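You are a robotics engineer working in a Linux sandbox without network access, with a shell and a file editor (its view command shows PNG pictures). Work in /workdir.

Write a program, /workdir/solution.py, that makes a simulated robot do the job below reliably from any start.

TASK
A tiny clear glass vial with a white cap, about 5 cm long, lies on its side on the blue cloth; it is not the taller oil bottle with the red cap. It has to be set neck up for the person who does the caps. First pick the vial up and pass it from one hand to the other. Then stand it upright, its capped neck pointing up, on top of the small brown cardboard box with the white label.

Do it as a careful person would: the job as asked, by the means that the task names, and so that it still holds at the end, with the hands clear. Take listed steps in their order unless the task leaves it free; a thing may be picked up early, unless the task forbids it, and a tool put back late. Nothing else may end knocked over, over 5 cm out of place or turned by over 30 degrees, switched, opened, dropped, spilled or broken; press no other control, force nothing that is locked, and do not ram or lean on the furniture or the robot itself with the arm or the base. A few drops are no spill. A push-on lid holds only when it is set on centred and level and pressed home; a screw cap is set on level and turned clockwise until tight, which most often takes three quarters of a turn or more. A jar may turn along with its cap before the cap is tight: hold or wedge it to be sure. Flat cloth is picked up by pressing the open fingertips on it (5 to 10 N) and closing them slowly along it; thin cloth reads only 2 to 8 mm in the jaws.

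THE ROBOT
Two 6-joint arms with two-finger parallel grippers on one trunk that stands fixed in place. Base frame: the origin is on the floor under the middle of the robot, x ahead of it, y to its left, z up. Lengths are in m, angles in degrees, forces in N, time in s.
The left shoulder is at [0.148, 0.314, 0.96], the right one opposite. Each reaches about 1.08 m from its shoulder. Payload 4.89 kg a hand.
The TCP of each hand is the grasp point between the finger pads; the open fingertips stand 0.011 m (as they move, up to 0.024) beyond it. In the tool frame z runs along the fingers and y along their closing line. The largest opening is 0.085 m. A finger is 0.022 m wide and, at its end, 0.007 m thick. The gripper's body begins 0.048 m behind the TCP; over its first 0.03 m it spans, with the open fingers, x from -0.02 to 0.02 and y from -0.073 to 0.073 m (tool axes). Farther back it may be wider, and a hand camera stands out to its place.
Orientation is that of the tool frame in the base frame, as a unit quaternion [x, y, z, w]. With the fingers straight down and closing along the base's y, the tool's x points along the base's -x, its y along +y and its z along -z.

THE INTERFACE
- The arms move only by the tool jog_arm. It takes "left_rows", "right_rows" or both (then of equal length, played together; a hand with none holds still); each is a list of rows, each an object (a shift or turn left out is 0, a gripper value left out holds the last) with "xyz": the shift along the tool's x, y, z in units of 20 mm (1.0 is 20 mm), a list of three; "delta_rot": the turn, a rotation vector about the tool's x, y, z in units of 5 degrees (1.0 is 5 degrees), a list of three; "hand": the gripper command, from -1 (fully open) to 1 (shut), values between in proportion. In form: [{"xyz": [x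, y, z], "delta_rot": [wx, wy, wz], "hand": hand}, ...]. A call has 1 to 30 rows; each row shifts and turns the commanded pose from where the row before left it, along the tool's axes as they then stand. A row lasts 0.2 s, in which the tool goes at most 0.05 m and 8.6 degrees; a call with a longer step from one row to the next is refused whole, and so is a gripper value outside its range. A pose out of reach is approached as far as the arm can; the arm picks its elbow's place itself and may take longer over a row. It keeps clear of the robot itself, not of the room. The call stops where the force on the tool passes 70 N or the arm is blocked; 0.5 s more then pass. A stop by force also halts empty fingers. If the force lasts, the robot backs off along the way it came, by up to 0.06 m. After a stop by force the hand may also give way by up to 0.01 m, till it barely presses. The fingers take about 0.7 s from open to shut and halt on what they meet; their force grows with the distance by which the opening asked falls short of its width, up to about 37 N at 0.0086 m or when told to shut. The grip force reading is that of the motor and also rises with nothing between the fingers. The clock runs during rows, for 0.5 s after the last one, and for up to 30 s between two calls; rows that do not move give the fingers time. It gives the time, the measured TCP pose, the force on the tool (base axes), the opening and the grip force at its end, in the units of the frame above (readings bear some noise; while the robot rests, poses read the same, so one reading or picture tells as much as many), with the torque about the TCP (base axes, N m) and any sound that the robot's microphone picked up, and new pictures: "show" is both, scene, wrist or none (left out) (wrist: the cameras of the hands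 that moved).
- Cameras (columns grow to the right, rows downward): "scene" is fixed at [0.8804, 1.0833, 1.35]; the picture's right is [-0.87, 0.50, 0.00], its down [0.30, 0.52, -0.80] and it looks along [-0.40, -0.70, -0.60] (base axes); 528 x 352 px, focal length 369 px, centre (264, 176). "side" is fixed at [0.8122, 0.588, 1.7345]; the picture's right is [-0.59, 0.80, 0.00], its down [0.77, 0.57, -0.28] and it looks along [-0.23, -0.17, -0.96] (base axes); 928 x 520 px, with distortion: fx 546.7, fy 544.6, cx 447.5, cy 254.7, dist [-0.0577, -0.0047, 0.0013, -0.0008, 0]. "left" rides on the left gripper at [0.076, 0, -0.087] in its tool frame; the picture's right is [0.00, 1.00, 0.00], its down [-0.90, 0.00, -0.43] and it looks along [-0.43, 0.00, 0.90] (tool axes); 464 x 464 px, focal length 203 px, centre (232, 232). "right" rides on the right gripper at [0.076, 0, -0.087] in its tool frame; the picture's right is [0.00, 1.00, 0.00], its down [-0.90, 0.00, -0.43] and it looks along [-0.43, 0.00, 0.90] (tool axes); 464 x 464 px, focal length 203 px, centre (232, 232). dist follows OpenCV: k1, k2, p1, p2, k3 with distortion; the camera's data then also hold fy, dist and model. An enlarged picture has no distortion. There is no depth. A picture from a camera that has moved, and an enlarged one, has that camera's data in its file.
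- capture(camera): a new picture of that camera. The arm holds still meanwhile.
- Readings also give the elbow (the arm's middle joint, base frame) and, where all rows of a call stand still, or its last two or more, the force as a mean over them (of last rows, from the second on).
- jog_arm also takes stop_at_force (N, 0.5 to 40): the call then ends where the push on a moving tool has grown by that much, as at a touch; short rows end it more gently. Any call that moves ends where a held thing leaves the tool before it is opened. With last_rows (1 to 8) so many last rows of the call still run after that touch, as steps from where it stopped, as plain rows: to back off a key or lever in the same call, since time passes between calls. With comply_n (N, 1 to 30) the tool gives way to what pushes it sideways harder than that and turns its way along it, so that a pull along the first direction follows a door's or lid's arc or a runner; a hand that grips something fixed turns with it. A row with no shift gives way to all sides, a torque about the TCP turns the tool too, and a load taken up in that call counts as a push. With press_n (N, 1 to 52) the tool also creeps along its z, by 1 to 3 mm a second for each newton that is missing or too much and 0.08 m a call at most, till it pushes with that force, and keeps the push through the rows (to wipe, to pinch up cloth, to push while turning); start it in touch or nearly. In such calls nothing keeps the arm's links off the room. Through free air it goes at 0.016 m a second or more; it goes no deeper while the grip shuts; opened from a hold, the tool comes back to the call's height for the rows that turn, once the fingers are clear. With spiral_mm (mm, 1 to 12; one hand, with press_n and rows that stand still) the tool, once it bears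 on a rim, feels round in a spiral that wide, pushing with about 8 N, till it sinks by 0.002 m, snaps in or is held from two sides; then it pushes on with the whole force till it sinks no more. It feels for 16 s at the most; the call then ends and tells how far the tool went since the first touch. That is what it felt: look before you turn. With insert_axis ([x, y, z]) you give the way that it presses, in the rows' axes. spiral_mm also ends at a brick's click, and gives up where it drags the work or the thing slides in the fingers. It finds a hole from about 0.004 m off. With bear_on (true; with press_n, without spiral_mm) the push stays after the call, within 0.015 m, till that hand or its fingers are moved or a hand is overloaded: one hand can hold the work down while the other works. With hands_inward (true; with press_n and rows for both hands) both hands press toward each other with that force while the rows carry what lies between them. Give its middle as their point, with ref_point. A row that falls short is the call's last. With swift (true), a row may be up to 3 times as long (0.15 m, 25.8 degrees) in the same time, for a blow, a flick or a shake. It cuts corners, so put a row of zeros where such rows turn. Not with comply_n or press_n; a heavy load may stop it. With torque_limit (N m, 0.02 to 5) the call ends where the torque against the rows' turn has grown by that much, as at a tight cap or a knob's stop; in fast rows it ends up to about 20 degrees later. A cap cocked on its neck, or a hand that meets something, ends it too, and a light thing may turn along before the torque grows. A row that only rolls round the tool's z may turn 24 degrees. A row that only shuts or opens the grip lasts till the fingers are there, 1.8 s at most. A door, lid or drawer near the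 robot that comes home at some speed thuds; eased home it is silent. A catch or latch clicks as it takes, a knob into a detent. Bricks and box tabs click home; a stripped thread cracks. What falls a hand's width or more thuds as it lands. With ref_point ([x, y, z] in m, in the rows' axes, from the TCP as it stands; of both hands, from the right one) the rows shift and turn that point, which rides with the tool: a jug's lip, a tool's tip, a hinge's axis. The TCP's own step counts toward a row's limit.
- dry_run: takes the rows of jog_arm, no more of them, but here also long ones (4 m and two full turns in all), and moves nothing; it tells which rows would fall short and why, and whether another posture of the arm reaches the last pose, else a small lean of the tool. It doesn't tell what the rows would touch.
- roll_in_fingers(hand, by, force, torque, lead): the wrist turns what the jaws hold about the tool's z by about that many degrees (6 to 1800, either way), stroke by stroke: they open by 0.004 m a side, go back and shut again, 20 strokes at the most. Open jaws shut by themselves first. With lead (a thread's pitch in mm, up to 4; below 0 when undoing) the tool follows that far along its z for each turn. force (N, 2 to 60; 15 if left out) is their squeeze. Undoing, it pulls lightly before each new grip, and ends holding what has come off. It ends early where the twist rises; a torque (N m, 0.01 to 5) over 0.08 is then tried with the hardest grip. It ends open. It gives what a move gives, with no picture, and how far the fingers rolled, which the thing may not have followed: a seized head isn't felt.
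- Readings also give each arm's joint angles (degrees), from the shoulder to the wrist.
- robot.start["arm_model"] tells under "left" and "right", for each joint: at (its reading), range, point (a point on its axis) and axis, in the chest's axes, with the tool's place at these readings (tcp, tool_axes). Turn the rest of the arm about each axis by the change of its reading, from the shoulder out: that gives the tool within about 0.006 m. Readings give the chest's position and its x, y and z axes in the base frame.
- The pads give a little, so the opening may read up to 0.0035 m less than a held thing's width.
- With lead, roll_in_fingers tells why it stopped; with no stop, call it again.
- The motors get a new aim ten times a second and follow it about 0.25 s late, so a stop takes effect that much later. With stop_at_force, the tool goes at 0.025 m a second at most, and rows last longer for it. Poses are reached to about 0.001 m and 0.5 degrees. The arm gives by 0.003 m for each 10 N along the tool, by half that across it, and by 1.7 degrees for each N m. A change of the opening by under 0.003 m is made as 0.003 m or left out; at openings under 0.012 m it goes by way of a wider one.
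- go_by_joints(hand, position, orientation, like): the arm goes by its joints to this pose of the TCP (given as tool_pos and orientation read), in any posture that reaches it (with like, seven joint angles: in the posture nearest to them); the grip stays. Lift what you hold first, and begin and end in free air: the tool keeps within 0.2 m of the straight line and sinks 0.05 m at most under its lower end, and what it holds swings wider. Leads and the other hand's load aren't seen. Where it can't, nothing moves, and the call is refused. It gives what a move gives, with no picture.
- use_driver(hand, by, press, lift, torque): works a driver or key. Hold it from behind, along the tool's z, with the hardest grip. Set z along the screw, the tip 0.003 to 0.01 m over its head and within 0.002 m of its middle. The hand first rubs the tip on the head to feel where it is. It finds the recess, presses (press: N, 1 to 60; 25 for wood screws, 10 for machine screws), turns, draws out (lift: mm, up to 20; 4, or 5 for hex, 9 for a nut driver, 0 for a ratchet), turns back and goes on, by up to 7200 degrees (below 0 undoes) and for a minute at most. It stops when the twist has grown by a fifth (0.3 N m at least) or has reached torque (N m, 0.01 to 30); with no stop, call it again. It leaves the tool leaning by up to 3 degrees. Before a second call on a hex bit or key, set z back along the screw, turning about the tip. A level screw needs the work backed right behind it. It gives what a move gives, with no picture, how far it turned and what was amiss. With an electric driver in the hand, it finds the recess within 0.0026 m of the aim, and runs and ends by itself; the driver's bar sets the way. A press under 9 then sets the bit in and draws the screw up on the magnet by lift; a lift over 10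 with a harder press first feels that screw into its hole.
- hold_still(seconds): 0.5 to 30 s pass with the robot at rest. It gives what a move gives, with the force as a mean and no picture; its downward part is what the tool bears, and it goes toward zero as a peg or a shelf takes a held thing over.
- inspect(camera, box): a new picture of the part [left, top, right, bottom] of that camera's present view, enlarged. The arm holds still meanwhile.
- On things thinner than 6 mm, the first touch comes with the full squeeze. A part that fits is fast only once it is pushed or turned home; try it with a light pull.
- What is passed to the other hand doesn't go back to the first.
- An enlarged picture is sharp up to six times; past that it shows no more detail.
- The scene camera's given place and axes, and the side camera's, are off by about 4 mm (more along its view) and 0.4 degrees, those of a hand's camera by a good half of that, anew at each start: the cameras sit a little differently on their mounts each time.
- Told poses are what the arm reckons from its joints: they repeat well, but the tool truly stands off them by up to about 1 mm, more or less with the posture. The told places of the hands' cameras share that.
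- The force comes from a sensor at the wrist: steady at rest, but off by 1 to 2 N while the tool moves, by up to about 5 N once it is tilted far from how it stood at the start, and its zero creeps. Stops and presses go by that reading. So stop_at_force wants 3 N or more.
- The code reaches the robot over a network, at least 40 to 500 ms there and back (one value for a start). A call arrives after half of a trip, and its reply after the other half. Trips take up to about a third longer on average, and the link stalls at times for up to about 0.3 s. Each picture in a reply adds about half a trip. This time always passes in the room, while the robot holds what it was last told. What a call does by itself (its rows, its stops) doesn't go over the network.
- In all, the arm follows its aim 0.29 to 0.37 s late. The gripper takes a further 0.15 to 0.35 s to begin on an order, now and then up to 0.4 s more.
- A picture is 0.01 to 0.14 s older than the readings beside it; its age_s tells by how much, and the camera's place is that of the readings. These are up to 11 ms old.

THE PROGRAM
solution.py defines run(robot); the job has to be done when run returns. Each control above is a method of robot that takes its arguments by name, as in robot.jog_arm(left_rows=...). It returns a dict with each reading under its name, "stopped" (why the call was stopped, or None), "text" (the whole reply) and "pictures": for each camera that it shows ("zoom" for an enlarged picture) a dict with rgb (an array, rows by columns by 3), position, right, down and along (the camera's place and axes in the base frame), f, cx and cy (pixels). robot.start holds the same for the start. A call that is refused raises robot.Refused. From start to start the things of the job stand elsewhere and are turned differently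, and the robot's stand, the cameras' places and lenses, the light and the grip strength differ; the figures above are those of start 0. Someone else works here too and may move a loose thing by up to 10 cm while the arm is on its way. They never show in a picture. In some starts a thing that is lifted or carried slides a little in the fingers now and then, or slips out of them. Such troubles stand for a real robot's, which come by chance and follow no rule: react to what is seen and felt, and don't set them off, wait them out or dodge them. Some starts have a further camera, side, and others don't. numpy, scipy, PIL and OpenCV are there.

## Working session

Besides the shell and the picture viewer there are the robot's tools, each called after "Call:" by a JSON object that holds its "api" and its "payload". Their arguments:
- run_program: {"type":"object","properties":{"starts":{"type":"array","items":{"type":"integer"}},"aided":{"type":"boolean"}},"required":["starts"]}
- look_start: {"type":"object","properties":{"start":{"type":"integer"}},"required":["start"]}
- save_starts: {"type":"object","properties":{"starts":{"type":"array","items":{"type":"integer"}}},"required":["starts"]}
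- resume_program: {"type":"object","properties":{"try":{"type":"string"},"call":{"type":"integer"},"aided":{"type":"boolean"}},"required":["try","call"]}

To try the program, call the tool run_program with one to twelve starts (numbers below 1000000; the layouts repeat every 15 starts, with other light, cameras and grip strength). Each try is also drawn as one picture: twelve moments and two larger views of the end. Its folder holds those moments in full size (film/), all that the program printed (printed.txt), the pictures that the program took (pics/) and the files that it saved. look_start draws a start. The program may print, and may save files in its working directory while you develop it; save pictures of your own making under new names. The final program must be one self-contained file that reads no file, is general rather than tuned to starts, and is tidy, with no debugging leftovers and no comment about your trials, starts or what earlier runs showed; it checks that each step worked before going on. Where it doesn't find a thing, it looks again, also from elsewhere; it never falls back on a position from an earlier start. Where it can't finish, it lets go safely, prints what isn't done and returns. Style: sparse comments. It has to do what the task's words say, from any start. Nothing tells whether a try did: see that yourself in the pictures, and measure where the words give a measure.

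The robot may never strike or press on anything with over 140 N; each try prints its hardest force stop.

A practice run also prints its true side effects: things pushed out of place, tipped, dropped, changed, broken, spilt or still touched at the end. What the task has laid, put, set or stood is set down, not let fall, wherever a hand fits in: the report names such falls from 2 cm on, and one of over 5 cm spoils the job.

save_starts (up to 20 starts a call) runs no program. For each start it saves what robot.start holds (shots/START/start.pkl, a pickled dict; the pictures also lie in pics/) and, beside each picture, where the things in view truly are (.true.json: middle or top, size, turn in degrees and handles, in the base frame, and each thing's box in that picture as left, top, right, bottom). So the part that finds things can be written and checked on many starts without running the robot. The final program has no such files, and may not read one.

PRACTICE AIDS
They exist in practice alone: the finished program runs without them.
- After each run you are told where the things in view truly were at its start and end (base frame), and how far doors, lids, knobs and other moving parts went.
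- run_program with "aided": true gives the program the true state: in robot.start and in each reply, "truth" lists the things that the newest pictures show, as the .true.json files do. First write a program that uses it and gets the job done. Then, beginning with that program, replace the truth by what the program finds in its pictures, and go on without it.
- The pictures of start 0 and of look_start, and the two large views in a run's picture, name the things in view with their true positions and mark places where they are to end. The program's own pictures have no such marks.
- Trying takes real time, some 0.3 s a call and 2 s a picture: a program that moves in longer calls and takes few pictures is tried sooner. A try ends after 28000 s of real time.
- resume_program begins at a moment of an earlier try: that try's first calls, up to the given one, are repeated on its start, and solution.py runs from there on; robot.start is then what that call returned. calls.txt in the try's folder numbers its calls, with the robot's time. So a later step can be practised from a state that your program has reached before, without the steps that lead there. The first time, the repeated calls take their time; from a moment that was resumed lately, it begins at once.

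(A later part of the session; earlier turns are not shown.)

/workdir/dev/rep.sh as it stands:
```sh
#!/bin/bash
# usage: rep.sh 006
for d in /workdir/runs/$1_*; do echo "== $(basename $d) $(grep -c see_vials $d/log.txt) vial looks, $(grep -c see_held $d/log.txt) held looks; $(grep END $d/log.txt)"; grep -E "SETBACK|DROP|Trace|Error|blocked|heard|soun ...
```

Call:
{"api": "run_program", "payload": {"starts": [17,21,25,28,29,33], "aided": true}}

```text
start 17: the program ran to its end; ended at 81 s after 69 calls; force stops 0; side effects: none; picture: runs/006_start17/film.png
truly, at the start (base frame, m): small glass vial middle [0.771, 0.726, 0.768], turned 95.0 degrees; sealed box of earth screws middle [0.55, 0.181, 0.785], turned -70.0 degrees; phone middle [0.649, 0.564, 0.764], turned -90.0 degrees; glasses case lid middle [0.632, 0.65, 0.783], turned to -0.0 degrees (shut 0.0, open 115.0); glasses case middle [0.632, 0.65, 0.767], turned -91.0 degrees
truly, at the end (base frame, m): small glass vial middle [0.551, 0.185, 0.836], turned 154.0 degrees; sealed box of earth screws middle [0.55, 0.181, 0.785], turned -70.0 degrees; white vial cap middle [0.551, 0.185, 0.858], turned 154.0 degrees; phone middle [0.649, 0.564, 0.764], turned -90.0 degrees; steel bracket middle [0.845, 0.446, 0.816], turned -44.0 degrees; steel bracket middle [0.875, 0.409, 0.808], turned -74.0 degrees; steel bracket middle [0.863, 0.473, 0.813], turned -31.0 degrees; glasses case lid middle [0.632, 0.65, 0.783], turned to -0.0 degrees (shut 0.0, open 115.0); steel bracket middle [0.877, 0.447, 0.787], turned -41.0 degrees; glasses case middle [0.632, 0.65, 0.767], turned -91.0 degrees; steel bracket middle [0.862, 0.264, 0.77], turned -45.0 degrees; steel bracket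 middle [0.889, 0.436, 0.819], turned -34.0 degrees; steel bracket middle [0.892, 0.423, 0.794], turned -36.0 degrees; steel bracket middle [0.887, 0.3, 0.77], turned 136.0 degrees; steel bracket middle [0.9, 0.391, 0.795], turned -28.0 degrees; steel bracket middle [0.903, 0.466, 0.788], turned -50.0 degrees
truly, parts that move: glasses case lid turns from 0 (shut) to 115 (open) degrees: -0 at the start, -0 to -0 on the way, -0 at the end; door key turns from -35 (shut) to 35 (open) degrees: -0 at the start, -0 to -0 on the way, -0 at the end; padlock key turns from -35 (shut) to 35 (open) degrees: 0 at the start, 0 to 0 on the way, 0 at the end; locker key turns from -35 (shut) to 35 (open) degrees: -0 at the start, -0 to -0 on the way, -0 at the end; red key fob turns from -35 (shut) to 35 (open) degrees: 0 at the start, 0 to 0 on the way, 0 at the end; phone volume key slides from 0 (shut) to 1 (open) mm: -0 at the start, -0 to -0 on the way, -0 at the end
Done: the vial was passed from hand to hand and stands cap up on the box.

start 21: the program ran to its end; ended at 85 s after 53 calls; force stops 0; side effects: none; picture: runs/006_start21/film.png
truly, at the start (base frame, m): small glass vial middle [0.771, 0.726, 0.768], turned 95.0 degrees; sealed box of earth screws middle [0.541, 0.087, 0.785], turned 78.0 degrees; phone middle [0.649, 0.564, 0.764], turned -90.0 degrees; glasses case lid middle [0.632, 0.65, 0.783], turned to -0.0 degrees (shut 0.0, open 115.0); glasses case middle [0.632, 0.65, 0.767], turned -91.0 degrees
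truly, at the end (base frame, m): small glass vial middle [0.541, 0.089, 0.836], turned 153.0 degrees; sealed box of earth screws middle [0.541, 0.087, 0.785], turned 78.0 degrees; white vial cap middle [0.541, 0.089, 0.858], turned 153.0 degrees; phone middle [0.649, 0.564, 0.764], turned -90.0 degrees; steel bracket middle [0.845, 0.446, 0.816], turned -44.0 degrees; glasses case lid middle [0.632, 0.65, 0.783], turned to -0.0 degrees (shut 0.0, open 115.0); glasses case middle [0.632, 0.65, 0.767], turned -91.0 degrees; steel bracket middle [0.862, 0.264, 0.77], turned -45.0 degrees; steel bracket middle [0.875, 0.409, 0.808], turned -74.0 degrees; steel bracket middle [0.863, 0.473, 0.813], turned -31.0 degrees; steel bracket middle [0.887, 0.3, 0.77], turned 136.0 degrees; steel bracket middle [0.877, 0.447, 0.787], turned -41.0 degrees; steel bracket middle [0.889, 0.436, 0.819], turned -34.0 degrees; steel bracket middle [0.892, 0.423, 0.794], turned -36.0 degrees; steel bracket middle [0.9, 0.391, 0.795], turned -28.0 degrees; steel bracket middle [0.916, 0.432, 0.806], turned -25.0 degrees
truly, parts that move: glasses case lid turns from 0 (shut) to 115 (open) degrees: -0 at the start, -0 to -0 on the way, -0 at the end; door key turns from -35 (shut) to 35 (open) degrees: -0 at the start, -0 to -0 on the way, -0 at the end; padlock key turns from -35 (shut) to 35 (open) degrees: 0 at the start, 0 to 0 on the way, 0 at the end; locker key turns from -35 (shut) to 35 (open) degrees: -0 at the start, -0 to -0 on the way, -0 at the end; red key fob turns from -35 (shut) to 35 (open) degrees: 0 at the start, 0 to 0 on the way, 0 at the end
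Done: the vial was passed from hand to hand and stands cap up on the box.

start 25: the program ran to its end; ended at 69 s after 55 calls; force stops 0; side effects: none; picture: runs/006_start25/film.png
truly, at the start (base frame, m): small glass vial middle [0.721, 0.776, 0.768], turned 95.0 degrees; sealed box of earth screws middle [0.483, 0.251, 0.785], turned -104.0 degrees; phone middle [0.599, 0.614, 0.764], turned -90.0 degrees; glasses case lid middle [0.582, 0.7, 0.783], turned to -0.0 degrees (shut 0.0, open 115.0); glasses case middle [0.582, 0.7, 0.767], turned -91.0 degrees; steel bracket middle [0.795, 0.496, 0.816], turned -44.0 degrees; folded tissue middle [0.567, 0.811, 0.766], its own corners [[0.526, 0.839, 0.76], [0.525, 0.837, 0.761], [0.525, 0.835, 0.761], [0.529, 0.84, 0.762]], 27% lying open; cotton swab middle [0.64, 0.768, 0.762], turned 170.0 degrees; padlock key middle [0.626, 0.788, 0.761], turned to 0.0 degrees (shut -35.0, open 35.0); steel bracket middle [0.813, 0.523, 0.813], turned -31.0 degrees; steel bracket middle [0.85, -0.072, 0.781], turned -157.0 degrees; steel bracket middle [0.857, -0.098, 0.802], turned -140.0 degrees; key bunch middle [0.622, 0.812, 0.763], turned -90.0 degrees; steel bracket middle [0.832, -0.112, 0.774], turned -50.0 degrees; door key middle [0.652, 0.802, 0.761], turned to -0.0 degrees (shut -35.0, open 35.0); steel bracket middle [0.825, 0.459, 0.808], turned -74.0 degrees
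truly, at the end (base frame, m): small glass vial middle [0.484, 0.256, 0.836], turned 153.0 degrees; sealed box of earth screws middle [0.483, 0.251, 0.785], turned -104.0 degrees; white vial cap middle [0.484, 0.256, 0.858], turned 153.0 degrees; phone middle [0.599, 0.614, 0.764], turned -90.0 degrees; steel bracket middle [0.795, 0.496, 0.816], turned -44.0 degrees; steel bracket middle [0.825, 0.459, 0.808], turned -74.0 degrees; steel bracket middle [0.813, 0.523, 0.813], turned -31.0 degrees; steel bracket middle [0.827, 0.497, 0.787], turned -41.0 degrees; steel bracket middle [0.839, 0.486, 0.819], turned -34.0 degrees; steel bracket middle [0.842, 0.473, 0.794], turned -36.0 degrees; steel bracket middle [0.812, 0.314, 0.77], turned -45.0 degrees; steel bracket middle [0.85, 0.441, 0.795], turned -28.0 degrees; steel bracket middle [0.837, 0.35, 0.77], turned 136.0 degrees; glasses case lid middle [0.582, 0.7, 0.783], turned to -0.0 degrees (shut 0.0, open 115.0); glasses case middle [0.582, 0.7, 0.767], turned -91.0 degrees; steel bracket middle [0.866, 0.482, 0.806], turned -25.0 degrees
truly, parts that move: glasses case lid turns from 0 (shut) to 115 (open) degrees: -0 at the start, -0 to -0 on the way, -0 at the end; padlock key turns from -35 (shut) to 35 (open) degrees: 0 at the start, 0 to 0 on the way, 0 at the end; door key turns from -35 (shut) to 35 (open) degrees: -0 at the start, -0 to -0 on the way, -0 at the end; locker key turns from -35 (shut) to 35 (open) degrees: -0 at the start, -0 to -0 on the way, -0 at the end; red key fob turns from -35 (shut) to 35 (open) degrees: 0 at the start, 0 to 0 on the way, 0 at the end; phone volume key slides from 0 (shut) to 1 (open) mm: -0 at the start, -0 to -0 on the way, -0 at the end
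Done: the vial was passed from hand to hand and stands cap up on the box.

start 28: the program ran to its end; ended at 111 s after 61 calls; force stops 0; side effects: none; picture: runs/006_start28/film.png
truly, at the start (base frame, m): small glass vial middle [0.721, 0.726, 0.768], turned 95.0 degrees; sealed box of earth screws middle [0.506, 0.182, 0.785], turned 38.0 degrees; phone middle [0.599, 0.564, 0.764], turned -90.0 degrees; glasses case lid middle [0.582, 0.65, 0.783], turned to -0.0 degrees (shut 0.0, open 115.0); glasses case middle [0.582, 0.65, 0.767], turned -91.0 degrees; steel bracket middle [0.812, 0.264, 0.77], turned -45.0 degrees; steel bracket middle [0.85, -0.122, 0.781], turned -157.0 degrees; steel bracket middle [0.857, -0.148, 0.802], turned -140.0 degrees; steel bracket middle [0.832, -0.162, 0.774], turned -50.0 degrees; steel bracket middle [0.837, 0.3, 0.77], turned 136.0 degrees
truly, at the end (base frame, m): small glass vial middle [0.505, 0.184, 0.836], turned 154.0 degrees; sealed box of earth screws middle [0.506, 0.182, 0.785], turned 38.0 degrees; white vial cap middle [0.505, 0.184, 0.858], turned 154.0 degrees; phone middle [0.599, 0.564, 0.764], turned -90.0 degrees; glasses case lid middle [0.582, 0.65, 0.783], turned to -0.0 degrees (shut 0.0, open 115.0); steel bracket middle [0.795, 0.446, 0.816], turned -44.0 degrees; glasses case middle [0.582, 0.65, 0.767], turned -91.0 degrees; steel bracket middle [0.825, 0.409, 0.808], turned -74.0 degrees; steel bracket middle [0.813, 0.473, 0.813], turned -31.0 degrees; steel bracket middle [0.827, 0.447, 0.787], turned -41.0 degrees; steel bracket middle [0.812, 0.264, 0.77], turned -45.0 degrees; steel bracket middle [0.839, 0.436, 0.819], turned -34.0 degrees; steel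 bracket middle [0.842, 0.423, 0.794], turned -36.0 degrees; steel bracket middle [0.837, 0.3, 0.77], turned 136.0 degrees; steel bracket middle [0.85, 0.391, 0.795], turned -28.0 degrees; steel bracket middle [0.853, 0.466, 0.788], turned -50.0 degrees
truly, parts that move: glasses case lid turns from 0 (shut) to 115 (open) degrees: -0 at the start, -0 to -0 on the way, -0 at the end; door key turns from -35 (shut) to 35 (open) degrees: -0 at the start, -0 to -0 on the way, -0 at the end; padlock key turns from -35 (shut) to 35 (open) degrees: 0 at the start, 0 to 0 on the way, 0 at the end; locker key turns from -35 (shut) to 35 (open) degrees: -0 at the start, -0 to -0 on the way, -0 at the end; red key fob turns from -35 (shut) to 35 (open) degrees: 0 at the start, 0 to 0 on the way, 0 at the end
Done: the vial was passed from hand to hand and stands cap up on the box.

start 29: the program ran to its end; ended at 197 s after 94 calls; force stops 0; side effects: none; picture: runs/006_start29/film.png
truly, at the start (base frame, m): small glass vial middle [0.671, 0.726, 0.768], turned 95.0 degrees; sealed box of earth screws middle [0.594, 0.007, 0.785], turned 59.0 degrees; phone middle [0.549, 0.564, 0.764], turned -90.0 degrees; glasses case lid middle [0.532, 0.65, 0.783], turned to -0.0 degrees (shut 0.0, open 115.0); glasses case middle [0.532, 0.65, 0.767], turned -91.0 degrees; cotton swab middle [0.59, 0.718, 0.762], turned 170.0 degrees; folded tissue middle [0.517, 0.761, 0.766], its own corners [[0.476, 0.789, 0.76], [0.475, 0.787, 0.761], [0.475, 0.785, 0.761], [0.479, 0.79, 0.762]], 27% lying open; padlock key middle [0.576, 0.738, 0.761], turned to 0.0 degrees (shut -35.0, open 35.0); steel bracket middle [0.745, 0.446, 0.816], turned -44.0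 degrees; key bunch middle [0.572, 0.762, 0.763], turned -90.0 degrees; door key middle [0.602, 0.752, 0.761], turned to -0.0 degrees (shut -35.0, open 35.0); white vial cap middle [0.649, 0.724, 0.768], turned 95.0 degrees; steel bracket middle [0.763, 0.473, 0.813], turned -31.0 degrees; red key fob middle [0.541, 0.797, 0.764], turned to 0.0 degrees (shut -35.0, open 35.0); locker key middle [0.578, 0.789, 0.761], turned to -0.0 degrees (shut -35.0, open 35.0); steel bracket middle [0.8, -0.122, 0.781], turned -157.0 degrees
truly, at the end (base frame, m): small glass vial middle [0.527, 0.11, 0.768], turned -173.0 degrees; sealed box of earth screws middle [0.594, 0.007, 0.785], turned 59.0 degrees; white vial cap middle [0.53, 0.087, 0.768], turned -173.0 degrees; steel bracket middle [0.8, -0.122, 0.781], turned -157.0 degrees; steel bracket middle [0.807, -0.148, 0.802], turned -140.0 degrees; steel bracket middle [0.762, 0.264, 0.77], turned -45.0 degrees; steel bracket middle [0.782, -0.162, 0.774], turned -50.0 degrees; steel bracket middle [0.819, -0.162, 0.78], turned -176.0 degrees; steel bracket middle [0.843, -0.137, 0.77], turned -107.0 degrees; steel bracket middle [0.787, 0.3, 0.77], turned 136.0 degrees; steel bracket middle [0.834, -0.18, 0.793], turned -23.0 degrees; steel bracket middle [0.896, -0.136, 0.77], turned -103.0 degrees; steel bracket middle [0.811, -0.242, 0.778], turned 32.0 degrees; steel bracket middle [0.775, 0.409, 0.808], turned -74.0 degrees; bent steel bracket middle [0.831, -0.253, 0.782], turned -48.0 degrees; steel bracket middle [0.8, 0.391, 0.795], turned -28.0 degrees
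truly, parts that move: glasses case lid turns from 0 (shut) to 115 (open) degrees: -0 at the start, -0 to -0 on the way, -0 at the end; padlock key turns from -35 (shut) to 35 (open) degrees: 0 at the start, 0 to 0 on the way, 0 at the end; door key turns from -35 (shut) to 35 (open) degrees: -0 at the start, -0 to -0 on the way, -0 at the end; red key fob turns from -35 (shut) to 35 (open) degrees: 0 at the start, 0 to 0 on the way, 0 at the end; locker key turns from -35 (shut) to 35 (open) degrees: -0 at the start, -0 to -0 on the way, -0 at the end
Setback: the left arm did not get where it should (out of reach).
While drawing back: the right arm did not get where it should (out of reach).
Setback: the left arm did not get where it should (out of reach).
While drawing back: the right arm did not get where it should (out of reach).
Setback: the left arm did not get where it should (out of reach).
While drawing back: the right arm did not get where it should (out of reach).
Setback: the left arm did not get where it should (out of reach).
While drawing back: the right arm did not get where it should (out of reach).
Setback: the left arm did not get where it should (out of reach).
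While drawing back: the right arm did not get where it should (out of reach).
Setback: the left arm did not get where it should (out of reach).
While drawing back: the right arm did not get where it should (out of reach).
Setback: the left arm did not get where it should (out of reach).
While drawing back: the right arm did not get where it should (out of reach).
Setback: the left arm did not get where it should (out of reach).
While drawing back: the right arm did not get where it should (out of reach).
Setback: the left arm did not get where it should (out of reach).
While drawing back: the right arm did not get where it should (out of reach).
Setback: the left arm did not get where it should (out of reach).
While drawing back: the right arm did not get where it should (out of reach).
Not done: standing the vial on the box.

start 33: the program ran to its end; ended at 87 s after 68 calls; force stops 0; side effects: none; picture: runs/006_start33/film.png
truly, at the start (base frame, m): small glass vial middle [0.721, 0.726, 0.768], turned 95.0 degrees; sealed box of earth screws middle [0.627, 0.057, 0.785], turned 0.0 degrees; phone middle [0.599, 0.564, 0.764], turned -90.0 degrees; glasses case lid middle [0.582, 0.65, 0.783], turned to -0.0 degrees (shut 0.0, open 115.0); glasses case middle [0.582, 0.65, 0.767], turned -91.0 degrees
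truly, at the end (base frame, m): small glass vial middle [0.627, 0.063, 0.836], turned 152.0 degrees; sealed box of earth screws middle [0.627, 0.057, 0.785], turned 0.0 degrees; white vial cap middle [0.627, 0.063, 0.858], turned 152.0 degrees; steel bracket middle [0.812, 0.264, 0.77], turned -45.0 degrees; steel bracket middle [0.795, 0.446, 0.816], turned -44.0 degrees; steel bracket middle [0.837, 0.3, 0.77], turned 136.0 degrees; steel bracket middle [0.825, 0.409, 0.808], turned -74.0 degrees; steel bracket middle [0.85, 0.391, 0.795], turned -28.0 degrees; steel bracket middle [0.839, 0.436, 0.819], turned -34.0 degrees; steel bracket middle [0.842, 0.423, 0.794], turned -36.0 degrees; steel bracket middle [0.813, 0.473, 0.813], turned -31.0 degrees; steel bracket middle [0.827, 0.447, 0.787], turned -41.0 degrees; steel bracket middle [0.866, 0.432, 0.806], turned -25.0 degrees; phone middle [0.599, 0.564, 0.764], turned -90.0 degrees; steel bracket middle [0.853, 0.466, 0.788], turned -50.0 degrees; green crate middle [0.952, 0.415, 0.829], turned -121.0 degrees
truly, parts that move: glasses case lid turns from 0 (shut) to 115 (open) degrees: -0 at the start, -0 to -0 on the way, -0 at the end; door key turns from -35 (shut) to 35 (open) degrees: -0 at the start, -0 to -0 on the way, -0 at the end; padlock key turns from -35 (shut) to 35 (open) degrees: 0 at the start, 0 to 0 on the way, 0 at the end; locker key turns from -35 (shut) to 35 (open) degrees: -0 at the start, -0 to -0 on the way, -0 at the end; red key fob turns from -35 (shut) to 35 (open) degrees: 0 at the start, 0 to 0 on the way, 0 at the end
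Setback: the right arm did not get where it should (out of reach).
Done: the vial was passed from hand to hand and stands cap up on the box.
```

```bash
cd /workdir; dev/rep.sh 006 | uniq; sed -n '/^hand_over/,$p' runs/006_start29/log.txt | cut -c1-150 | head -30; echo; sed -n '/^hand_over/,$p' runs/006_start33/log.txt | cut -c1-150 | head -36
```

```text
== 006_start17 4 vial looks, 5 held looks; END ([1.0, 4.0, 51.0], 0)
== 006_start21 4 vial looks, 2 held looks; END ([0.0, 2.0, 51.0], 0)
== 006_start25 5 vial looks, 2 held looks; END ([1.0, 5.0, 51.0], 0)
== 006_start28 4 vial looks, 3 held looks; END ([-1.0, 2.0, 51.0], 0)
== 006_start29 3 vial looks, 1 held looks; END ([-67.0, 103.0, -17.0], 90)
SETBACK the left arm did not get where it should (out of reach)
== 006_start33 4 vial looks, 3 held looks; END ([0.0, 6.0, 51.0], 0)
SETBACK the right arm did not get where it should (out of reach)
hand_over  edge 0.402 vial ([0.671, 0.725, 0.808], [-1.0, -0.05, 0.0])
    jog right 1 t 31.8 [0.5902, -0.0498, 1.0301] w 0.0364 F [0.4, -0.5, -0.3] el [0.195, -0.355] None 
    jog right 8 t 34.1 [0.6019, 0.0978, 0.9374] w 0.0364 F [0.8, -0.4, -0.2] el [0.265, -0.3299] None 
    jog left 30 t 41.5 [0.5821, 0.4139, 0.8424] w 0.0168 F [0.2, 1.0, -0.8] el [0.1768, 0.469] None 
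    jog left 22 t 46.6 [0.6018, 0.2205, 0.8191] w 0.0168 F [0.7, 1.3, -1.6] el [0.2572, 0.4471] None 
    jog right 6 t 48.5 [0.602, 0.1439, 0.8851] w 0.0364 F [0.8, -0.1, -0.2] el [0.3009, -0.2969] None 
  see_held #4 0.3s [-0.0153, -0.0002, 0.0168] [-0.98, -0.01, -0.18] 0.81 ERR ([-0.4, -0.9, -0.8], 'tilt 39.7 true 40')
    jog right 3 t 50.6 [0.6007, 0.1574, 0.8643] w 0.0364 F [1.0, 0.1, -0.8] el [0.311, -0.2849] None 
    jog right 9 t 53.1 [0.6013, 0.1799, 0.8374] w 0.0364 F [0.4, -0.7, -0.2] el [0.327, -0.267] None 
    jog right 1 t 54.6 [0.6013, 0.1799, 0.8376] w 0.0168 F [0.7, -0.4, 0.6] el [0.327, -0.267] None 
    jog left 1 t 56.1 [0.6019, 0.2204, 0.82] w 0.0364 F [0.6, 1.4, -1.6] el [0.2562, 0.4461] None 
    jog left 7 t 58.3 [0.6014, 0.2722, 0.8491] w 0.0364 F [0.4, 0.1, -1.5] el [0.225, 0.4579] None 
set_down  edge 0.402 vial ([0.602, 0.199, 0.816], [0.0, -0.66, 0.75])
    jog left 30 t 65.6 [0.6546, 0.2461, 0.8767] w 0.0364 F [0.7, 0.8, -1.2] el [0.277, 0.456] None 
  see_box #5 0.4s None ERR None
  see_box #6 0.4s None ERR None
    jog left 22 t 71.9 [0.6588, 0.0387, 0.9883] w 0.0364 F [0.6, 0.2, -0.5] el [0.2689, 0.34] None 
SETBACK the left arm did not get where it should (out of reach)
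regroup  edge 0.402 vial ([0.602, 0.198, 0.816], [0.0, -0.64, 0.77])
    jog right 7 t 72.8 [0.6014, 0.1797, 0.8386] w 0.0168 F [1.0, -0.3, -0.2] el [0.3259, -0.2669] None 
attempt  edge 0.402 vial ([0.602, 0.198, 0.817], [0.0, -0.64, 0.77])
set_down  edge 0.402 vial ([0.602, 0.198, 0.817], [0.0, -0.64, 0.77])
    jog left 20 t 78.2 [0.6554, 0.2463, 0.8777] w 0.0364 F [0.7, 0.2, -1.3] el [0.2771, 0.4561] None 
  see_box #7 0.4s None ERR None
  see_box #8 0.4s None ERR None
    jog left 22 t 84.5 [0.6578, 0.0386, 0.9891] w 0.0364 F [0.3, -0.1, -0.8] el [0.266, 0.3401] None 
SETBACK the left arm did not get where it should (out of reach)
regroup  edge 0.402 vial ([0.602, 0.198, 0.817], [0.0, -0.64, 0.77])
    jog right 8 t 85.4 [0.6015, 0.1801, 0.8398] w 0.0168 F [0.6, 0.0, 0.2] el [0.3259, -0.268] None 
attempt  edge 0.402 vial ([0.602, 0.198, 0.818], [0.0, -0.64, 0.77])

hand_over  edge 0.452 vial ([0.721, 0.725, 0.808], [-1.0, -0.05, 0.0])
    jog right 1 t 27.6 [0.5898, -0.0504, 1.0298] w 0.0357 F [-0.1, 0.3, 0.7] el [0.1949, -0.3549] None 
    jog right 9 t 30.1 [0.6119, 0.1303, 0.9253] w 0.0357 F [-1.6, -0.3, 2.2] el [0.2909, -0.315] None 
    jog left 24 t 36.2 [0.6104, 0.2619, 0.8155] w 0.0168 F [-0.4, 0.6, 0.5] el [0.263, 0.469] None 
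    jog right 6 t 38.2 [0.6098, 0.1805, 0.8744] w 0.0357 F [-2.0, -0.2, 2.3] el [0.323, -0.2789] None 
  see_held #4 0.3s [0.0133, 0.0004, 0.0183] [1.0, -0.0, 0.08] 0.72 ERR ([-0.1, -1.2, -0.0], 'tilt 49.6 true 49')
    jog right 3 t 40.2 [0.6097, 0.1851, 0.8573] w 0.0357 F [-1.9, 0.1, 2.5] el [0.338, -0.274] None 
  see_held #5 0.3s [0.0134, 0.0004, 0.0181] [1.0, -0.0, 0.08] 0.71 ERR ([-0.1, -1.2, 0.2], 'tilt 49.6 true 49')
    jog right 2 t 42.0 [0.6097, 0.1943, 0.8512] w 0.0357 F [-1.7, 0.1, 2.2] el [0.342, -0.269] None 
    jog right 8 t 44.3 [0.6098, 0.2206, 0.8293] w 0.0357 F [-1.9, -0.2, 2.6] el [0.3539, -0.2501] None 
    jog right 1 t 45.6 [0.6098, 0.2206, 0.8293] w 0.0164 F [-2.0, -0.1, 2.8] el [0.3539, -0.2501] None 
    jog left 1 t 47.0 [0.6104, 0.2621, 0.8155] w 0.036 F [-0.8, 0.6, 1.0] el [0.263, 0.469] None 
    jog left 8 t 49.3 [0.6099, 0.3196, 0.845] w 0.036 F [-0.2, 0.2, 1.2] el [0.2341, 0.48] None 
set_down  edge 0.452 vial ([0.61, 0.241, 0.812], [0.0, -0.77, 0.64])
    jog left 3 t 50.7 [0.6245, 0.3054, 0.8738] w 0.036 F [-0.6, 0.3, 0.8] el [0.2259, 0.4711] None 
  see_box #6 0.1s None ERR None
  see_box #7 0.2s None ERR None
    jog left 24 t 57.3 [0.6669, 0.0607, 0.9611] w 0.036 F [0.1, 0.4, 0.5] el [0.2648, 0.34] None 
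  see_box #8 0.0s None ERR None
  see_box #9 0.4s None ERR None
  see_box #10 0.3s [0.634, 0.0521, 0.8144] [-1.0, 0.0, 0.0] 0.68 ERR [7.0, -4.9, 4.4]
    jog right 21 t 63.9 [0.6154, 0.0238, 0.8827] w 0.0164 F [-9.1, -19.5, -1.9] el [0.267, -0.3171] None 
SETBACK the right arm did not get where it should (out of reach)
regroup  edge 0.452 vial ([0.617, 0.029, 0.856], [-0.04, -0.18, 0.98])
    jog left 1 t 64.8 [0.6703, 0.0669, 0.9626] w 0.0339 F [8.8, 19.4, 2.2] el [0.2649, 0.3452] None 
    jog right 3 t 66.1 [0.6151, 0.0242, 0.893] w 0.0164 F [-9.8, -20.1, -16.0] el [0.2641, -0.3188] None 
attempt  edge 0.452 vial ([0.616, 0.029, 0.866], [0.0, -0.18, 0.98])
set_down  edge 0.452 vial ([0.616, 0.029, 0.866], [0.0, -0.18, 0.98])
    jog left 22 t 71.8 [0.632, 0.3005, 0.8772] w 0.036 F [-0.2, 0.4, 0.8] el [0.226, 0.466] None 
  see_box #11 0.1s [0.6262, 0.0625, 0.8159] [-1.0, 0.01, 0.0] 0.81 ERR [-0.8, 5.5, 5.9]
    jog right 3 t 73.4 [0.6255, 0.0628, 0.8872] w 0.0164 F [-0.1, -0.4, 0.0] el [0.292, -0.2782] None 
  see_box #12 0.1s [0.6263, 0.0633, 0.8162] [-1.0, 0.01, 0.0] 0.79 ERR [-0.7, 6.3, 6.2]
  see_held #13 0.3s [0.0009, -0.0003, 0.0251] [0.05, 0.01, -1.0] 0.76 ERR ([-1.4, -0.3, 2.1], 'tilt 2.8 true 0')
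    jog right 3 t 75.7 [0.629, 0.0632, 0.8769] w 0.0164 F [0.0, 0.2, 0.3] el [0.3029, -0.2739] None 
    jog right 13 t 79.0 [0.6288, 0.0629, 0.8633] w 0.0164 F [0.1, 0.2, 1.2] el [0.306, -0.2722] STOP stopped in row 13 (right hand): the force on the 
    jog right 1 t 81.3 [0.6288, 0.0629, 0.8633] w 0.0367 F [-0.1, 0.0, -0.1] el [0.306, -0.2722] None 
```

View /workdir/runs/006_start29/film.png

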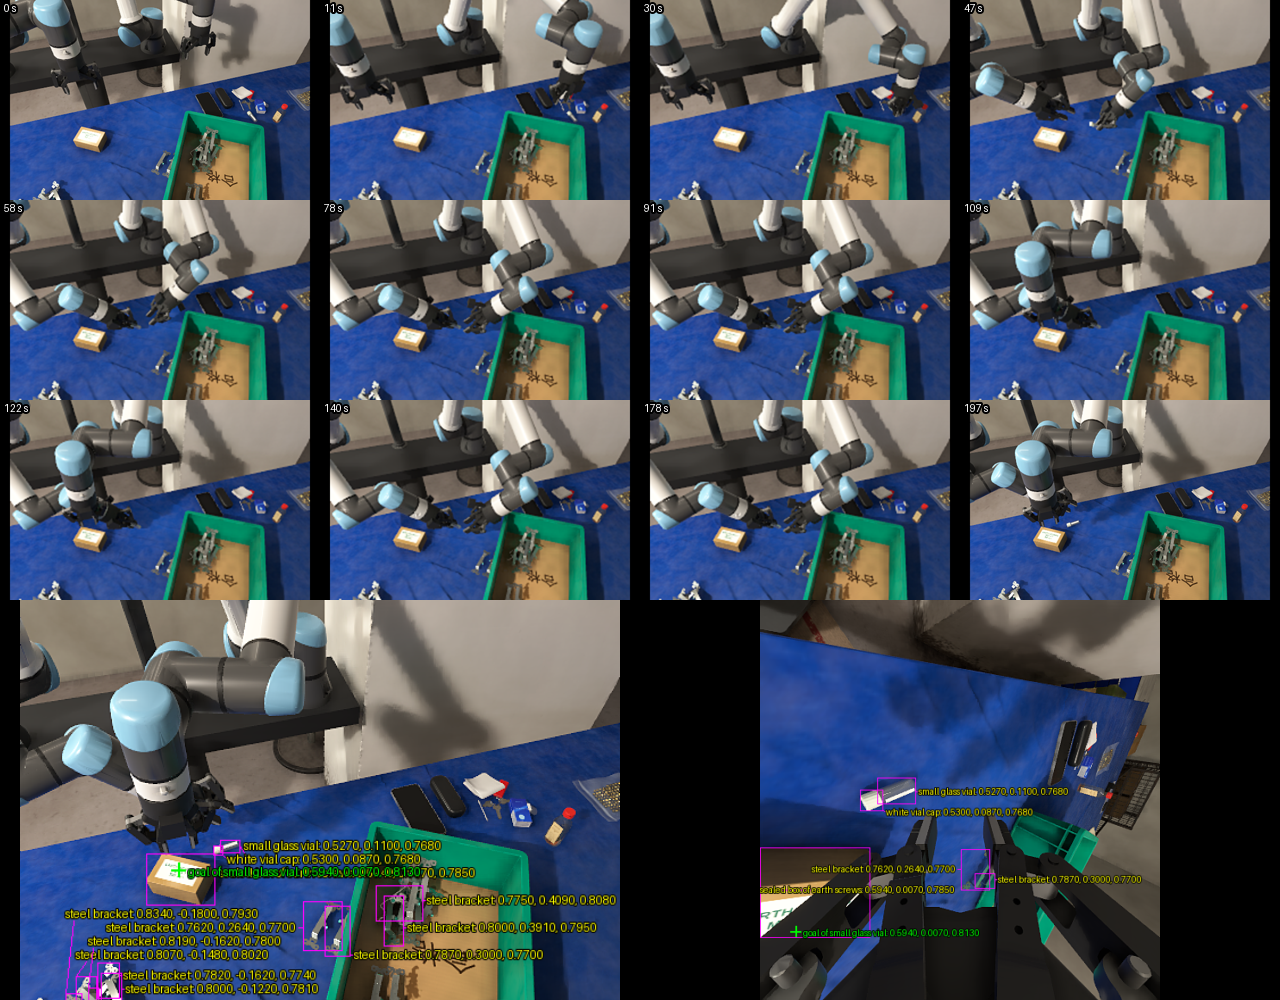

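```bash
cd /workdir/dev; python3 sh.py /tmp/a.png 4 360 006_start29:h,1,5 006_start33:11 006_start17:h 006_start21:h 006_start25:h 006_start28:h 006_start33:4,13; grep -h see_held ../runs/006_*/log.txt | cut -c1-150;  grep -h "see_box" ../runs/006_*/log.txt | grep -v "None ERR" | cut -c1-150
```

```text
  see_held #4 0.3s [0.0114, 0.0005, 0.0176] [1.0, 0.01, -0.02] 0.61 ERR ([-0.3, -1.1, -0.1], 'tilt 43.9 true 45')
  see_held #5 0.3s [0.0114, 0.0001, 0.0176] [1.0, 0.01, -0.01] 0.66 ERR ([0.1, -1.1, -0.2], 'tilt 44.1 true 45')
  see_held #6 0.3s [0.0116, -0.0003, 0.0172] [1.0, 0.02, -0.01] 0.68 ERR ([0.5, -1.0, 0.3], 'tilt 44.5 true 45')
  see_held #9 0.3s [0.0015, -0.0003, 0.0254] [0.08, 0.0, -1.0] 0.76 ERR ([-1.1, -1.4, 2.4], 'tilt 4.8 true 1')
  see_held #11 0.3s [0.0012, -0.0007, 0.0258] [0.07, 0.01, -1.0] 0.74 ERR ([-1.0, -1.5, 2.5], 'tilt 0.8 true 6')
  see_held #4 0.3s [0.0138, -0.0, 0.0177] [1.0, 0.0, 0.04] 0.73 ERR ([-0.2, -0.9, -0.9], 'tilt 46.9 true 47')
  see_held #7 0.3s [-0.0003, 0.0004, 0.0267] [-0.02, -0.01, -1.0] 0.78 ERR ([-0.8, -0.8, -0.9], 'tilt 1.5 true 1')
  see_held #6 0.3s [0.015, -0.0002, 0.0157] [0.98, 0.01, -0.19] 0.75 ERR ([-0.2, -0.5, 1.0], 'tilt 39.2 true 40')
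  see_held #9 0.3s [0.0003, 0.0, 0.0274] [0.02, 0.01, -1.0] 0.72 ERR ([-1.1, -0.6, 2.1], 'tilt 1.8 true 1')
  see_held #4 0.3s [-0.0157, -0.0007, 0.0165] [-0.99, -0.01, -0.14] 0.78 ERR ([0.3, -0.4, -0.5], 'tilt 41.9 true 41')
  see_held #5 0.3s [-0.016, -0.0006, 0.0168] [-0.99, -0.01, -0.15] 0.78 ERR ([0.4, -0.9, -0.6], 'tilt 41.5 true 41')
  see_held #8 0.3s [0.0011, 0.0004, 0.0253] [0.06, 0.01, -1.0] 0.74 ERR ([-0.3, 0.0, 1.1], 'tilt 3.7 true 1')
  see_held #4 0.3s [-0.0153, -0.0002, 0.0168] [-0.98, -0.01, -0.18] 0.81 ERR ([-0.4, -0.9, -0.8], 'tilt 39.7 true 40')
  see_held #4 0.3s [0.0133, 0.0004, 0.0183] [1.0, -0.0, 0.08] 0.72 ERR ([-0.1, -1.2, -0.0], 'tilt 49.6 true 49')
  see_held #5 0.3s [0.0134, 0.0004, 0.0181] [1.0, -0.0, 0.08] 0.71 ERR ([-0.1, -1.2, 0.2], 'tilt 49.6 true 49')
  see_held #13 0.3s [0.0009, -0.0003, 0.0251] [0.05, 0.01, -1.0] 0.76 ERR ([-1.4, -0.3, 2.1], 'tilt 2.8 true 0')
  see_box #0 0.2s [0.5483, 0.1767, 0.816] [-0.33, 0.95, 0.0] 0.84 ERR [-1.7, -4.3, 6.0]
  see_box #7 0.2s [0.5519, 0.184, 0.8148] [-0.35, 0.94, 0.0] 0.85 ERR [1.9, 3.0, 4.8]
  see_box #8 0.2s [0.5518, 0.1828, 0.8138] [-0.35, 0.94, 0.0] 0.79 ERR [1.8, 1.8, 3.8]
  see_box #10 0.2s [0.552, 0.184, 0.8147] [-0.35, 0.94, 0.0] 0.80 ERR [2.0, 3.0, 4.7]
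  see_box #0 0.2s [0.5402, 0.0842, 0.8136] [0.21, 0.98, 0.0] 0.92 ERR [-0.8, -2.8, 3.6]
  see_box #5 0.2s [0.5404, 0.0869, 0.8092] [0.22, 0.97, 0.0] 0.63 ERR [-0.6, -0.1, -0.8]
  see_box #6 0.2s [0.5405, 0.0881, 0.8102] [0.22, 0.98, 0.0] 0.87 ERR [-0.5, 1.1, 0.2]
  see_box #1 0.2s [0.4836, 0.2531, 0.815] [0.24, 0.97, 0.0] 0.83 ERR [0.6, 2.1, 5.0]
  see_box #7 0.2s [0.4834, 0.2518, 0.8113] [0.24, 0.97, 0.0] 0.73 ERR [0.4, 0.8, 1.3]
  see_box #8 0.2s [0.4849, 0.2543, 0.8133] [0.24, 0.97, 0.0] 0.63 ERR [1.9, 3.3, 3.3]
  see_box #0 0.2s [0.5052, 0.1778, 0.8136] [0.79, 0.61, 0.0] 0.89 ERR [-0.8, -4.2, 3.6]
  see_box #6 0.2s [0.5063, 0.1826, 0.8123] [0.79, 0.61, 0.0] 0.92 ERR [0.3, 0.6, 2.3]
  see_box #7 0.2s [0.5063, 0.1825, 0.8123] [0.79, 0.61, 0.0] 0.89 ERR [0.3, 0.5, 2.3]
  see_box #0 0.2s [0.5902, 0.0044, 0.8176] [0.52, 0.86, 0.0] 0.91 ERR [-3.8, -2.6, 7.6]
  see_box #0 0.2s [0.6246, 0.0558, 0.8138] [1.0, 0.0, 0.0] 0.92 ERR [-2.4, -1.2, 3.8]
  see_box #10 0.3s [0.634, 0.0521, 0.8144] [-1.0, 0.0, 0.0] 0.68 ERR [7.0, -4.9, 4.4]
  see_box #11 0.1s [0.6262, 0.0625, 0.8159] [-1.0, 0.01, 0.0] 0.81 ERR [-0.8, 5.5, 5.9]
  see_box #12 0.1s [0.6263, 0.0633, 0.8162] [-1.0, 0.01, 0.0] 0.79 ERR [-0.7, 6.3, 6.2]
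```

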